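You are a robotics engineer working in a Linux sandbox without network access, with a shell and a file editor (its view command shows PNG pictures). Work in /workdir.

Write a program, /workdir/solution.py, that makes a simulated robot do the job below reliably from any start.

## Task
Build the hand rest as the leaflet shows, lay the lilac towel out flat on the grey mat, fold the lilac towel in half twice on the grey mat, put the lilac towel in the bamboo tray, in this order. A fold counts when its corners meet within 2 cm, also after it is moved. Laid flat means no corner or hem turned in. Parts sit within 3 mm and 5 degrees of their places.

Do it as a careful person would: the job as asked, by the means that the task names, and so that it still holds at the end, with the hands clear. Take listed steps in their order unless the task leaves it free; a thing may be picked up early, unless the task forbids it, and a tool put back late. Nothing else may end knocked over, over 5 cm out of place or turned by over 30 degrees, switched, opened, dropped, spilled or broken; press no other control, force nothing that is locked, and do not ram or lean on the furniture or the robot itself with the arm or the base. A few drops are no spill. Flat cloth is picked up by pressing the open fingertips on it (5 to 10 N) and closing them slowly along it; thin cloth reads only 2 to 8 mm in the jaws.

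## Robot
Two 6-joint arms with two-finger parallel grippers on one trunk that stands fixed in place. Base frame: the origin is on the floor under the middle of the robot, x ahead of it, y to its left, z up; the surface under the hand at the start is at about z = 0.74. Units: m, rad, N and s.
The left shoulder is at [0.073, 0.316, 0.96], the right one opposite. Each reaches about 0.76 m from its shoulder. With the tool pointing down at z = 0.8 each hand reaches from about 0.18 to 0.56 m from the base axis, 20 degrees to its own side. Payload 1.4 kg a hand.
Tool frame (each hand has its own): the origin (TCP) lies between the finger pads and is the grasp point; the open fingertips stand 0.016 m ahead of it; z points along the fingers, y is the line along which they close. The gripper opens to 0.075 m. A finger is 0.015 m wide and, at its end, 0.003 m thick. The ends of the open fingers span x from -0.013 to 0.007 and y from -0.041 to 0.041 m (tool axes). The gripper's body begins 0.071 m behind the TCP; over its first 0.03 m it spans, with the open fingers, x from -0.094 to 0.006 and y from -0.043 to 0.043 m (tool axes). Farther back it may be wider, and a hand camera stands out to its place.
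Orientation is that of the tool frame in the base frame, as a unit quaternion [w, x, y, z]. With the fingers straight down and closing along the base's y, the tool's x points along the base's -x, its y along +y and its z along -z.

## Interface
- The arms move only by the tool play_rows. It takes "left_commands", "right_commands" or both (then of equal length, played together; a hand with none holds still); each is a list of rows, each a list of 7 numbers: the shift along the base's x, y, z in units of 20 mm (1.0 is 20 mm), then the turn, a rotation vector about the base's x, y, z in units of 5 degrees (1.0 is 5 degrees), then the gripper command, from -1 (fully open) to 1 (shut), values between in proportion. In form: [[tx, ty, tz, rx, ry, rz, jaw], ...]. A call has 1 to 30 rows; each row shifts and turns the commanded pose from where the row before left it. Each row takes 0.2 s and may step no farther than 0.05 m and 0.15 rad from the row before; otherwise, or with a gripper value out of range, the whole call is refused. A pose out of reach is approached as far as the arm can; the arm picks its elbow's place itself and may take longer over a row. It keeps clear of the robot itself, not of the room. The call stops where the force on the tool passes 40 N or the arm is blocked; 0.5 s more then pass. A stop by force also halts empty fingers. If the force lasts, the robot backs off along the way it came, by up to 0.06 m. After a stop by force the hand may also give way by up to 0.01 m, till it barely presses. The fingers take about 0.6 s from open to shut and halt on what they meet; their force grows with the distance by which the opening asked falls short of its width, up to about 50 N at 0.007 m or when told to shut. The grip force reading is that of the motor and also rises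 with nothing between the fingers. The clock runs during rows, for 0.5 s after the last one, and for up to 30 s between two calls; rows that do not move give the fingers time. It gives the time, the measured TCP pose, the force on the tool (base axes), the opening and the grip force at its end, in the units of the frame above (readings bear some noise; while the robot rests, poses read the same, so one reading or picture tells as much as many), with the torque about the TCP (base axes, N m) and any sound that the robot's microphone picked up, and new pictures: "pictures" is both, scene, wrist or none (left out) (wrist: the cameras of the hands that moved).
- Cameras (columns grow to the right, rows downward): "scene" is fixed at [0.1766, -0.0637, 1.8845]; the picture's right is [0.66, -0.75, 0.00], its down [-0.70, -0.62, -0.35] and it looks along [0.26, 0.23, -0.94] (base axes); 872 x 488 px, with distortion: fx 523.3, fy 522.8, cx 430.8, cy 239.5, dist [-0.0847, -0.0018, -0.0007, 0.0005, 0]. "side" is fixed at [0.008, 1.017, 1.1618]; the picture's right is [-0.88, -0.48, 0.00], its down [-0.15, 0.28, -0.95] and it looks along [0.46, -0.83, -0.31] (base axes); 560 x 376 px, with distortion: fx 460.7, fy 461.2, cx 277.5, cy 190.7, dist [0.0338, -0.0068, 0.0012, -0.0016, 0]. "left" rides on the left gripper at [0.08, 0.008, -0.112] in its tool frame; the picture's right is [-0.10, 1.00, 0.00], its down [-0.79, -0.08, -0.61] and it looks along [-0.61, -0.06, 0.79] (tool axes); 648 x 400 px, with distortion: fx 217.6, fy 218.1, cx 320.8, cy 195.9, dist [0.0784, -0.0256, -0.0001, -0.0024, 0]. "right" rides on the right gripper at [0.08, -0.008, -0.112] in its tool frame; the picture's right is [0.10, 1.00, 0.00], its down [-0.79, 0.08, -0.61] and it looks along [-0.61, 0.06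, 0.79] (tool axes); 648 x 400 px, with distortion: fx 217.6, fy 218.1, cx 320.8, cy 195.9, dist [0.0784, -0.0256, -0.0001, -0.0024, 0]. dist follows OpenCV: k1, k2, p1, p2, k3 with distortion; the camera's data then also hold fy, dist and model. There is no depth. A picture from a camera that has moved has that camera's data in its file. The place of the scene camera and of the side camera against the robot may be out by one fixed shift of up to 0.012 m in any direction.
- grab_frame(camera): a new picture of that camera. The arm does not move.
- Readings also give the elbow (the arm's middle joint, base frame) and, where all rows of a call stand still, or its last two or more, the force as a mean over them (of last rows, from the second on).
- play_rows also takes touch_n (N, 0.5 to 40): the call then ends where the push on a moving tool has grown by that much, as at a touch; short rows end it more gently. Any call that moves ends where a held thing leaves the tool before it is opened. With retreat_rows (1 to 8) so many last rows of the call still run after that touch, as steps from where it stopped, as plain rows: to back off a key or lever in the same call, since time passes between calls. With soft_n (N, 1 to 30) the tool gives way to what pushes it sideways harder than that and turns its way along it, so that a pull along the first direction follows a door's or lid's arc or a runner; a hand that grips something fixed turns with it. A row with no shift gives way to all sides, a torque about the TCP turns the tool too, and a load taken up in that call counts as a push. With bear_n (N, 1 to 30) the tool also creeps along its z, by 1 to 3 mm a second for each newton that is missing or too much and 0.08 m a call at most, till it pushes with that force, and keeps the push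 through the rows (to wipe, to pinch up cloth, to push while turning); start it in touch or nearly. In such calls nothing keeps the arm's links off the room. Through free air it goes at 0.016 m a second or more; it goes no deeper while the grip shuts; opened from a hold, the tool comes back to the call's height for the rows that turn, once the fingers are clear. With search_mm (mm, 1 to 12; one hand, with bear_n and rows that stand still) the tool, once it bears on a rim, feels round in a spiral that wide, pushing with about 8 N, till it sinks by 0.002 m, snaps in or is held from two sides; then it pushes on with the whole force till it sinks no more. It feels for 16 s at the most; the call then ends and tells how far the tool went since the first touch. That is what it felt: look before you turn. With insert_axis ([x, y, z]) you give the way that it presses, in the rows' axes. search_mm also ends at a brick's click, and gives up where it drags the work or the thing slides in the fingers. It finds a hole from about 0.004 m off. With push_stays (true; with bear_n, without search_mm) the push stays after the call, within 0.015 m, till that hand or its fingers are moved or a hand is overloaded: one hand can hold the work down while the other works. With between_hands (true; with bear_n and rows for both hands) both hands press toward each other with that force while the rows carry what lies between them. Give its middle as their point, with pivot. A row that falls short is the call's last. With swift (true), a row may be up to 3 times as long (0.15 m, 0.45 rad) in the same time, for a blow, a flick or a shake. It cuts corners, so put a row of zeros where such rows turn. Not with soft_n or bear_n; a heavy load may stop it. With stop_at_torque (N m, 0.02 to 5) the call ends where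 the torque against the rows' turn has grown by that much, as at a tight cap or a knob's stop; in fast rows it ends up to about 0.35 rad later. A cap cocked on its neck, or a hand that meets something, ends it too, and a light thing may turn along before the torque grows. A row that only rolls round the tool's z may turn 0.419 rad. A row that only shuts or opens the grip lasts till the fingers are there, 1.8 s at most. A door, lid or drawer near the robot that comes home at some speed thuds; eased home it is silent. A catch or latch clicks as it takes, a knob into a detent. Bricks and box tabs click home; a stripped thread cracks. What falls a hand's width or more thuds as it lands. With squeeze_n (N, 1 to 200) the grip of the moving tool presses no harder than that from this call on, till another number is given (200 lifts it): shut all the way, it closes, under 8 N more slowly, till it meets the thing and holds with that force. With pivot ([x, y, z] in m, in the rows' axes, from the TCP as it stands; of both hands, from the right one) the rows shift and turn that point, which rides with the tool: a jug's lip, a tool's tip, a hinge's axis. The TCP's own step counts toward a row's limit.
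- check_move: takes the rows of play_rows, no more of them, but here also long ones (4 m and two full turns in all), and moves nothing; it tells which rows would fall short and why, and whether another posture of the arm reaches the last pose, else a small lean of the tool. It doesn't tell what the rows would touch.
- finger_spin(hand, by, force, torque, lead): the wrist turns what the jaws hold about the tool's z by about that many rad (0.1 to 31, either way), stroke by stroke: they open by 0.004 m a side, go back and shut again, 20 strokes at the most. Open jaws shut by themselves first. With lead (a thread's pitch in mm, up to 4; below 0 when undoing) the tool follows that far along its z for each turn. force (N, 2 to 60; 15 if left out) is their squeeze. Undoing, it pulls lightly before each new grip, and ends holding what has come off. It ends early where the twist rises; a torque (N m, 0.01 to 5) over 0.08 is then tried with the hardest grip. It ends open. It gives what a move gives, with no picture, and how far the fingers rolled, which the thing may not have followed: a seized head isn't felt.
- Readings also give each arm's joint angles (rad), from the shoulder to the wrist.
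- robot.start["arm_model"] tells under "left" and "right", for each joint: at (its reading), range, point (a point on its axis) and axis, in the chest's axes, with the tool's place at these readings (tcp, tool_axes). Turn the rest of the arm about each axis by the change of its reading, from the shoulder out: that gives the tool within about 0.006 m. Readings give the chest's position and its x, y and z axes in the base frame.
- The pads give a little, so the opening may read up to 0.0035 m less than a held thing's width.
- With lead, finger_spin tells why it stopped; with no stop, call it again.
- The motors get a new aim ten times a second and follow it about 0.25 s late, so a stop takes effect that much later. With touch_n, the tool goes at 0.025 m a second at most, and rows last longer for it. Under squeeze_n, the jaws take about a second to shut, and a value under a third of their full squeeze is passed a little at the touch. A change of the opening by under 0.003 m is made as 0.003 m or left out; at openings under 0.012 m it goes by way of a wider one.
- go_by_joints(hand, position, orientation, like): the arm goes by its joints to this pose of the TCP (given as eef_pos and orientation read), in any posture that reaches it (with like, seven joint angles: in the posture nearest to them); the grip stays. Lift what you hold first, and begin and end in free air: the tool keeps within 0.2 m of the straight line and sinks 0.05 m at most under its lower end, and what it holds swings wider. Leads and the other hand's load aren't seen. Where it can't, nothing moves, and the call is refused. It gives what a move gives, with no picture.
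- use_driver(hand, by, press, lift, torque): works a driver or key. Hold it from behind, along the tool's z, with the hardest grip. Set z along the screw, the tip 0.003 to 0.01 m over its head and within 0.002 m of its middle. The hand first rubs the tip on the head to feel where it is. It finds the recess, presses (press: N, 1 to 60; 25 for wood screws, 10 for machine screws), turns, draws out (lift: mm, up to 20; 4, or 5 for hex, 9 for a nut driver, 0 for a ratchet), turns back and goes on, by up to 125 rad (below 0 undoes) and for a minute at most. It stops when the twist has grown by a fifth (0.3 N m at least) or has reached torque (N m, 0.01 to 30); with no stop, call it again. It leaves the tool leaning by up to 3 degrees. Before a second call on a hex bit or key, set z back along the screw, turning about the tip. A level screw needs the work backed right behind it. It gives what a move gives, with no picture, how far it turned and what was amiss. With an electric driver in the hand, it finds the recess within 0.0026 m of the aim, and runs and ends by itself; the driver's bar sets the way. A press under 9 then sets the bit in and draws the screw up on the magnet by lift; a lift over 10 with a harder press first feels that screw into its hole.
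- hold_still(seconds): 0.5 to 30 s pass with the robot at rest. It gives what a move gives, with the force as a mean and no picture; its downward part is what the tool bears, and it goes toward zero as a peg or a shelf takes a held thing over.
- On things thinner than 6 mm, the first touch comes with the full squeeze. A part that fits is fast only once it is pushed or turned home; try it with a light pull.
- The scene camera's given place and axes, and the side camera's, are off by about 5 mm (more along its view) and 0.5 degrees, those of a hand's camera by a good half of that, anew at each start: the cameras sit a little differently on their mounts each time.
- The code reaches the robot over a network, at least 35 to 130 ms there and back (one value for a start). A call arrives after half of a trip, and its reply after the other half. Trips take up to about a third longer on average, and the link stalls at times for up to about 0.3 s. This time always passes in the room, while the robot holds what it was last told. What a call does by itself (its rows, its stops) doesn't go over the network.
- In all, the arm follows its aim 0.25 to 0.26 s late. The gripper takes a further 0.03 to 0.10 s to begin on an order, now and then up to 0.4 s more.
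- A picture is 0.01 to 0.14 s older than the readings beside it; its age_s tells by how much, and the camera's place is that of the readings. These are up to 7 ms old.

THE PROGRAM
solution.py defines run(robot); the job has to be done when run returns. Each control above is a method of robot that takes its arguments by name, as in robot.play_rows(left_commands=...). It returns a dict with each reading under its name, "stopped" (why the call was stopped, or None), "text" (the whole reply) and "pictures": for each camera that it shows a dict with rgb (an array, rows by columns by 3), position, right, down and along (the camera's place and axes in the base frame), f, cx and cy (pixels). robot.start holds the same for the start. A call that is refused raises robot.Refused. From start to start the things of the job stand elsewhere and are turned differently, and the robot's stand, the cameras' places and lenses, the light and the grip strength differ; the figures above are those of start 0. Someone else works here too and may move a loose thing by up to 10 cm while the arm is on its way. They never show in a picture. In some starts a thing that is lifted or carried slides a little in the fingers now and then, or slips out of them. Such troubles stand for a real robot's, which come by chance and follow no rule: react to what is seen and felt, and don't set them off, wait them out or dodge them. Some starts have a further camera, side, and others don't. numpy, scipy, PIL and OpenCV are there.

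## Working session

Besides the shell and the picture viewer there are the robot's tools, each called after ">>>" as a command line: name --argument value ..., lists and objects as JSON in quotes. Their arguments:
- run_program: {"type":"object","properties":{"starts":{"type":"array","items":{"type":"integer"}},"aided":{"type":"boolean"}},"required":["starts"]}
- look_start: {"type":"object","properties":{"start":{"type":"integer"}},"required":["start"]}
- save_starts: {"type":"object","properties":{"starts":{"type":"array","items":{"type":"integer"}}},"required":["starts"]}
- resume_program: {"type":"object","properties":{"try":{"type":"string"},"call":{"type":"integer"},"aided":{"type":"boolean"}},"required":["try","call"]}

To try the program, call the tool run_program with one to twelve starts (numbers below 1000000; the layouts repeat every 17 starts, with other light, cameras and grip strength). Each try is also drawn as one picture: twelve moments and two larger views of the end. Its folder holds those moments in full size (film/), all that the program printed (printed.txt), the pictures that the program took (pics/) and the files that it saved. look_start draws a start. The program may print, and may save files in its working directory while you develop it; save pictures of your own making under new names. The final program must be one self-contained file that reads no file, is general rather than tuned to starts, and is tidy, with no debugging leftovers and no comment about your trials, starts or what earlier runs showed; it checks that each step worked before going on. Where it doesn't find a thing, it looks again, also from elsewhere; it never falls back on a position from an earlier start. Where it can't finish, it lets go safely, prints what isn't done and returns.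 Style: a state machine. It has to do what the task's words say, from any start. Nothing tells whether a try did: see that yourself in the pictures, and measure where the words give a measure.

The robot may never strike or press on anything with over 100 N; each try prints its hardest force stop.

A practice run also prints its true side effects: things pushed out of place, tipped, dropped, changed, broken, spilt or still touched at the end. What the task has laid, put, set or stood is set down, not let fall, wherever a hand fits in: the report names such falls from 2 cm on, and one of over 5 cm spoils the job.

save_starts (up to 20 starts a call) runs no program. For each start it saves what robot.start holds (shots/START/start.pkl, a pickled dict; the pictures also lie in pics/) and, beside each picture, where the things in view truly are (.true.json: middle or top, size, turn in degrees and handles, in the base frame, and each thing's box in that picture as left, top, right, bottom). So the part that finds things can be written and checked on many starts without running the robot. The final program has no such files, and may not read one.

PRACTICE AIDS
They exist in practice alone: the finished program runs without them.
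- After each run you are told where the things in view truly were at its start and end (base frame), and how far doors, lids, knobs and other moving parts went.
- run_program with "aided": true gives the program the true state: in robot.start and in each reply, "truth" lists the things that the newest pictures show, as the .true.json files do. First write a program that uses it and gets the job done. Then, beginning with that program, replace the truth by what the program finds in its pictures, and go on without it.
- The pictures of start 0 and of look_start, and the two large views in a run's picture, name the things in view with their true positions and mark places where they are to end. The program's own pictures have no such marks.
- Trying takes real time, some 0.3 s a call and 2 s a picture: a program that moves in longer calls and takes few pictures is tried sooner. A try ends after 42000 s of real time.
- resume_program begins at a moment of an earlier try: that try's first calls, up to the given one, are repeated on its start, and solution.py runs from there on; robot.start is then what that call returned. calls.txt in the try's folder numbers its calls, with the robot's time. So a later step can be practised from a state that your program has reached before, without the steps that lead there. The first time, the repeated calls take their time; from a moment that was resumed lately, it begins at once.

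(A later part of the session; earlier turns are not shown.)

```bash
cd /workdir && sed -n 60,168p src/55_transfer.py; sed -n 74,263p src/57_assembly.py
```

```text
        self.origin = plan.thing

    def __enter__(self):
        return self

    def __exit__(self, kind, *_):
        """Whatever went wrong, a part that is still in the hand is set down where it was taken."""
        if kind and self.hand.opening == 0.0:
            with contextlib.suppress(Trouble):
                self.check()
                self.go([self.place.raised(0.02)] + way_between(self.origin, self.plan.goal, self.plan.lift)[::-1],
                        speed=0.12)
                self.lower(self.origin, 0.01)
            self.release()

    @property
    def place(self):
        return self.hand.pose.carrying(self.offset.relative(Solid.level(0 * X)))

    def seen_at(self, place):
        self.offset = place.relative(self.hand.pose)

    def check(self):
        if abs(self.hand.width - self.plan.grip.width) > 0.008:
            raise Trouble("the %s is not in the hand" % self.name)

    def hover(self, place, *points):
        """The picture from the open hand round this place of the part, drawn back till the points show."""
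        tool = place.carrying(self.offset)
        behind = max([tool.own(point)[0] - 0.07 for point in points] + [0.0])
        back = at_height(tool.axes[:, 0], 0.0)
        self.hand.opening = self.plan.grip.opening
        for share in np.linspace(1, 0, 5):
            position = tool.middle + back * share * behind / (back @ back)
            if self.hand.reaches(position, tool.axes, 0.05):
                break
        self.hand.travel(position, tool.axes)
        return self.hand.look()

    def take(self, thing, height, squeeze):
        """Goes down round the part from just above it and closes the jaws."""
        hand, tool = self.hand, thing.carrying(self.offset)
        hand.settle(*tool.raised(height))
        for _ in range(2):
            hand.move(*tool, touch_n=5)
            if hand.position[2] < tool.middle[2] + 0.003:
                break
        if hand.position[2] > tool.middle[2] + 0.006:
            raise Trouble("the fingers met something over the %s" % self.name)
        hand.grip(0.0, squeeze_n=squeeze)
        hand.rig.note("took")
        self.origin = thing
        self.check()

    def go(self, places, **options):
        stopped = self.hand.rig.follow({self.hand.side: [place.carrying(self.offset) for place in places]}, **options)
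        self.check()
        return stopped

    def carry(self, goal):
        """Lifts the part and takes it to over its goal."""
        way = way_between(self.plan.thing, goal, self.plan.lift)
        shift = at_height(self.place.middle - way[0].middle, 0.0)
        way = [step.nudged(np.r_[shift * share, 0, 0, 0]) for step, share in zip(way, np.linspace(1, 0, len(way)))]
        for places, speed in ((way[:1], 0.1), (way[1:], 0.15)):
            if self.go(places, speed=speed) and norm(self.place.middle - places[-1].middle) > 0.012:
                raise Trouble("the %s was stopped on its way" % self.name)

    def lower(self, goal, height):
        """Lowers the part from this height over its goal till it touches; gives how far above the goal that is."""
        self.hand.settle(*goal.raised(height).carrying(self.offset))
        self.go([goal.raised(-0.01)], touch_n=4)
        return self.place.middle[2] - goal.middle[2]

    def press(self, goal, force, **options):
        """Pushes the part down with this force; gives how far above its goal it then is."""
        self.hand.rig.play({self.hand.side: [row_for(0 * X, 0 * X, 0.0)] * 6}, bear_n=force, insert_axis=[0, 0, -1],
                           **options)
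        self.check()
        return self.place.middle[2] - goal.middle[2]

    def fit_into(self, seat, depth, aside, sight):
        """Pushes the part home in a seat so deep; sight(seat) finds the seat anew from just above it.

        The part is first set on the rim beside the seat, so that how far it sinks is known by feel."""
        rim = seat.raised(depth).nudged(np.r_[aside, 0, 0, 0])
        self.lower(rim, 0.012)
        rim_height = self.press(rim, 6) + 0.0015
        if abs(rim_height) > 0.015:
            raise Trouble("the %s did not meet its seat" % self.name)
        self.seen_at(self.place.raised(-rim_height))
        self.hand.rig.log("rim", rim_height)
        for nudge in NUDGES:
            self.go([self.place.raised(0.008), seat.raised(depth + 0.012)], speed=0.08, rest=1)
            seat = sight(seat)
            aim = Solid(seat.points(nudge), seat.axes)
            self.lower(aim, depth + 0.005)
            high = self.press(aim, 7)
            if high < depth - 0.004:
                high = self.press(aim, 16)
            self.hand.rig.log("pressed", high, self.place.middle - seat.middle)
            self.hand.rig.note("pressed")
            if -0.012 < high < 0.002:
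                return self.release()
        raise Trouble("the %s would not go home" % self.name)

    def release(self):
        self.hand.grip(min(self.plan.grip.opening, self.plan.grip.width + 0.016), rows=4)
        self.hand.rig.follow({self.hand.side: self.hand.over(*self.hand.pose)[:3]}, speed=0.12)
def foot_cost(hand, bench, foot):
    return spot_costs(hand, bench, foot.middle[None, :2], foot.yaw, FOOT, OFF_MAT)[0]


def cushion_is_in_the_way(hand, bench):
    """Whether the foot would find a much better place if the cushion were gone."""
    now, then = (min([cost for cost, _ in foot_spots(hand, bench, False, *gone)], default=10.0)
                 for gone in ([], [(bench.cushion, CUSHION)]))
    return then < min(now, foot_cost(hand, bench, bench.foot)) - 0.4


def plan_foot(hand, bench):
    """A move that takes the foot to a place clearly better for building and for the towel; None if there is none."""
    here = foot_cost(hand, bench, bench.foot)
    spots = [(cost, spot) for sliding in (True, False) for cost, spot in foot_spots(hand, bench, sliding)
             if cost < here - 0.3]
    return plan_transfer(hand, FOOT, [(bench.foot, grip) for grip in foot_grips()], spots, bench.obstacles(bench.foot))


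def seen_again(fit, view, guess, name):
    solid, share = fit_about(fit, view, guess)
    LOG("share", name, share, solid.middle - guess.middle)
    if share < 0.62:
        raise Trouble("the %s is not where it was" % name)
    return solid


def move_foot(hand, plan):
    with Load(hand, plan, "foot") as load:
        foot = seen_again(fit_foot, load.hover(plan.thing.raised(0.024)), plan.thing, "foot")
        hand.rig.log("foot", foot, plan)
        load.take(foot, 0.018, 25 if plan.lift < 0.01 else 200)
        load.seen_at(Solid(at_height(load.place.middle, plan.thing.middle[2]), foot.axes))
        load.carry(plan.goal)
        hand.rig.note("carried")
        load.lower(plan.goal, min(plan.lift, 0.008))
        load.release()


def take_post(load, bench, post):
    """Looks at the post again from above and takes it."""
    others = [other for other in bench.posts + bench.seated() if other is not post]
    seen = post_near(load.hover(load.plan.thing.raised(0.05)), post, others)
    load.hand.rig.log("post", seen, load.plan)
    if seen is None or stands(seen) != stands(post) or norm(seen.middle - post.middle) > 0.025:
        raise Trouble("the post is not where it was")
    twist = 0.0 if stands(post) else wrap(heading(seen.axes[:, 2]) - heading(post.axes[:, 2]), np.pi)
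    seen = Solid(seen.middle, turn(twist * UP) @ load.plan.thing.axes)
    load.take(seen, 0.034, 40)
    load.seen_at(seen)


def standing_grips(hand, post):
    radial = azimuth(hand.side, post.middle)
    return [(post.spun(radial + spin), post_grip(tilt)._replace(cost=tilt + 0.05 * abs(wrap(spin))))
            for spin in SPINS for tilt in np.arange(0.0, 0.65, 0.1)]


def lying_grips(post):
    """Across a lying post by either end, with the tool leaning along it one way or the other."""
    for half, tilt in itertools.product((0.0, np.pi), np.arange(-0.65, 0.8, 0.05)):
        thing = Solid(post.middle, turn(half * UP) @ post.axes)
        lying = lying_post(post.middle[:2], 0.0, post.middle[2] - POST[0] / 2)
        tool = tips_at(lying.middle + [0.012 * np.sign(-tilt), 0.0, -0.008], tool_axes(0.0, tilt))
        yield thing, Grip(0.3 * abs(tilt), lying.relative(tool), 0.046, 0.021)


def post_spots(hand, bench, post):
    """A few free places for a post that are in easy reach, with their costs."""
    room, points = bench.room((post, POST))[::4, ::4].ravel(), bench.chart.points[::4, ::4].reshape(-1, 2)
    cost = (10 * np.maximum(0, 0.06 - room) + 3 * np.abs(np.linalg.norm(points - SHOULDER[hand.side][:2], axis=1) - 0.37)
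            + np.linalg.norm(points - post.middle[:2], axis=1) + 10 * (room < 0.025))
    for _ in range(8):
        best = cost.argmin()
        if cost[best] < 10:
            yield cost[best], points[best]
        cost = np.where(np.linalg.norm(points - points[best], axis=1) < 0.05, np.inf, cost)


def stand_post_up(hand, bench, post):
    """Stands a fallen post on its end; if it lies badly for that, lays it where that can be done."""
    choices, spots = list(lying_grips(post)), list(post_spots(hand, bench, post))
    upright = [(cost, standing_post(place).spun(spin).spun(half, Y))
               for cost, place in spots for spin in SPINS[::2] for half in (0.0, np.pi)]
    across = [(cost, lying_post(place, azimuth(hand.side, place) + sign * np.pi / 2))
              for cost, place in spots for sign in (1, -1)]
    plan = (plan_transfer(hand, POST, choices, upright, bench.obstacles(post))
            or plan_transfer(hand, POST, choices, across, bench.obstacles(post)))
    if plan is None:
        raise Trouble("there is no way to pick a fallen post up")
    with Load(hand, plan, "post") as load:
        take_post(load, bench, post)
        load.carry(plan.goal)
        load.lower(plan.goal, 0.01)
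        hand.rig.note("stood")
        load.release()


def behind_posts(view, posts):
    """The view with what these posts hide blanked out."""
    view = view.standing(view.position, view.axes)
    for post in posts:
        view.hidden = view.hidden | grown(post_pixels(view, post), 2)
    return view


def fit_one_post(hand, bench, post):
    """Takes a standing post and pushes it home in an empty hole."""
    empty = [hole for hole, filled in zip(HOLES, bench.filled) if not filled]
    hole = max(empty, key=lambda hole: norm(bench.foot.points(hole) - post.middle))
    seat = Solid.level(seated_post(bench.foot, hole).middle, azimuth(hand.side, bench.foot.points(hole)))
    plan = plan_transfer(hand, POST, standing_grips(hand, post),
                         [(0.1 * abs(wrap(spin)), seat.spun(spin)) for spin in SPINS], bench.obstacles(post))
    if plan is None:
        raise Trouble("there is no way to take a post to the foot")

    def sight(seat):
        view = hand.look()
        held = fit_post(view, load.place, IN_HAND, on_wood=False)[0]
        foot = seen_again(fit_foot, behind_posts(view, [held] + bench.seated()),
                          bench.foot.nudged(np.r_[seat.middle - plan.goal.middle, 0, 0, 0]), "foot")
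        found = Solid(seated_post(foot, hole).middle, seat.axes)
        held = fit_post(view, held.raised(found.middle[2] - seat.middle[2]), IN_HAND, on_wood=False)[0]
        hand.rig.log("over", foot, load.place.relative(held))
        hand.rig.note("over")
        load.seen_at(Solid(held.middle, load.place.axes))
        return found

    with Load(hand, plan, "post") as load:
        take_post(load, bench, post)
        aside = bench.foot.axes[:, 1] * np.copysign(0.016, bench.foot.own(SHOULDER[hand.side])[1])
        load.carry(plan.goal.nudged(np.r_[aside + HOLE_DEPTH * UP, 0, 0, 0]))
        load.fit_into(plan.goal, HOLE_DEPTH, aside, sight)


def plan_cushion(hand, bench, goals):
    """The load of the cushion for one of the goals; a hand that must lean across it rolls it as it closes."""
    choices = [(bench.cushion.spun(half).spun(roll, X).raised(0.03 * abs(roll)),
                grip._replace(cost=grip.cost + 1.5 * abs(roll)))
               for half in (0.0, np.pi) for roll in np.arange(-0.35, 0.36, 0.07) for grip in cushion_grips()]
    plan = plan_transfer(hand, CUSHION, choices, goals, bench.obstacles(bench.cushion))
    if plan is None:
        raise Trouble("there is no way to move the cushion")
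    return Load(hand, plan, "cushion")


def take_cushion(load, bench):
    view = load.hover(load.plan.thing.raised(0.06), *bench.cushion.points(BOX_CORNERS * CUSHION))
    cushion = seen_again(fit_cushion, view, bench.cushion, "cushion")
    load.hand.rig.log("cushion", cushion, 1.0, load.plan)
    load.hand.rig.note("cushion", load.hand)
    thing = cushion.carrying(bench.cushion.relative(load.plan.thing))
    load.take(thing, 0.04, 45)
    along = thing.axes[:, 0]
    load.seen_at(load.place.nudged(np.r_[along * (along @ (thing.middle - load.place.middle)), 0, 0, 0]))


def shelve_cushion(hand, bench):
    """Sets the cushion down on the mat for the time being."""
    room = np.where(bench.off_mat < 0.02, bench.room((bench.cushion, CUSHION)), 0.0)
    spots = spots_for(hand, bench, bench.cushion, CUSHION, room, -1.0)
    with plan_cushion(hand, bench, [(cost, spot.spun(half)) for cost, spot in spots for half in (0.0, np.pi)]) as load:
        take_cushion(load, bench)
        load.carry(load.plan.goal)
        load.lower(load.plan.goal, 0.008)
        load.release()


def fit_the_cushion(hand, bench):
    """Takes the cushion and pushes its sockets home over the posts."""
    with plan_cushion(hand, bench, [(0.0, seated_cushion(bench.foot).spun(half)) for half in (0.0, np.pi)]) as load:
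        goal = load.plan.goal
        view = load.hover(goal.raised(SOCKET_DEPTH + 0.004), *bench.foot.points(BOX_CORNERS * FOOT))
        foot = seen_again(fit_foot, behind_posts(view, bench.seated()), bench.foot, "foot")
        hand.rig.log("foot", foot)
        hand.rig.note("foot", hand)
        seat = seated_cushion(foot).carrying(seated_cushion(bench.foot).relative(goal))
        take_cushion(load, bench)
        aside = 0.015 * seat.axes[:, 1]
        load.carry(seat.nudged(np.r_[aside + SOCKET_DEPTH * UP, 0, 0, 0]))
        hand.rig.note("carried")

        def sight(seat):
            held, share = fit_cushion(hand.look(), load.place, IN_HAND, (9, 4, 2))
            hand.rig.log("over", load.place.relative(held), share)
            hand.rig.note("over")
            load.seen_at(load.place.spun(load.place.relative(held).yaw))
            return seat

        load.fit_into(seat, SOCKET_DEPTH, aside, sight)
```

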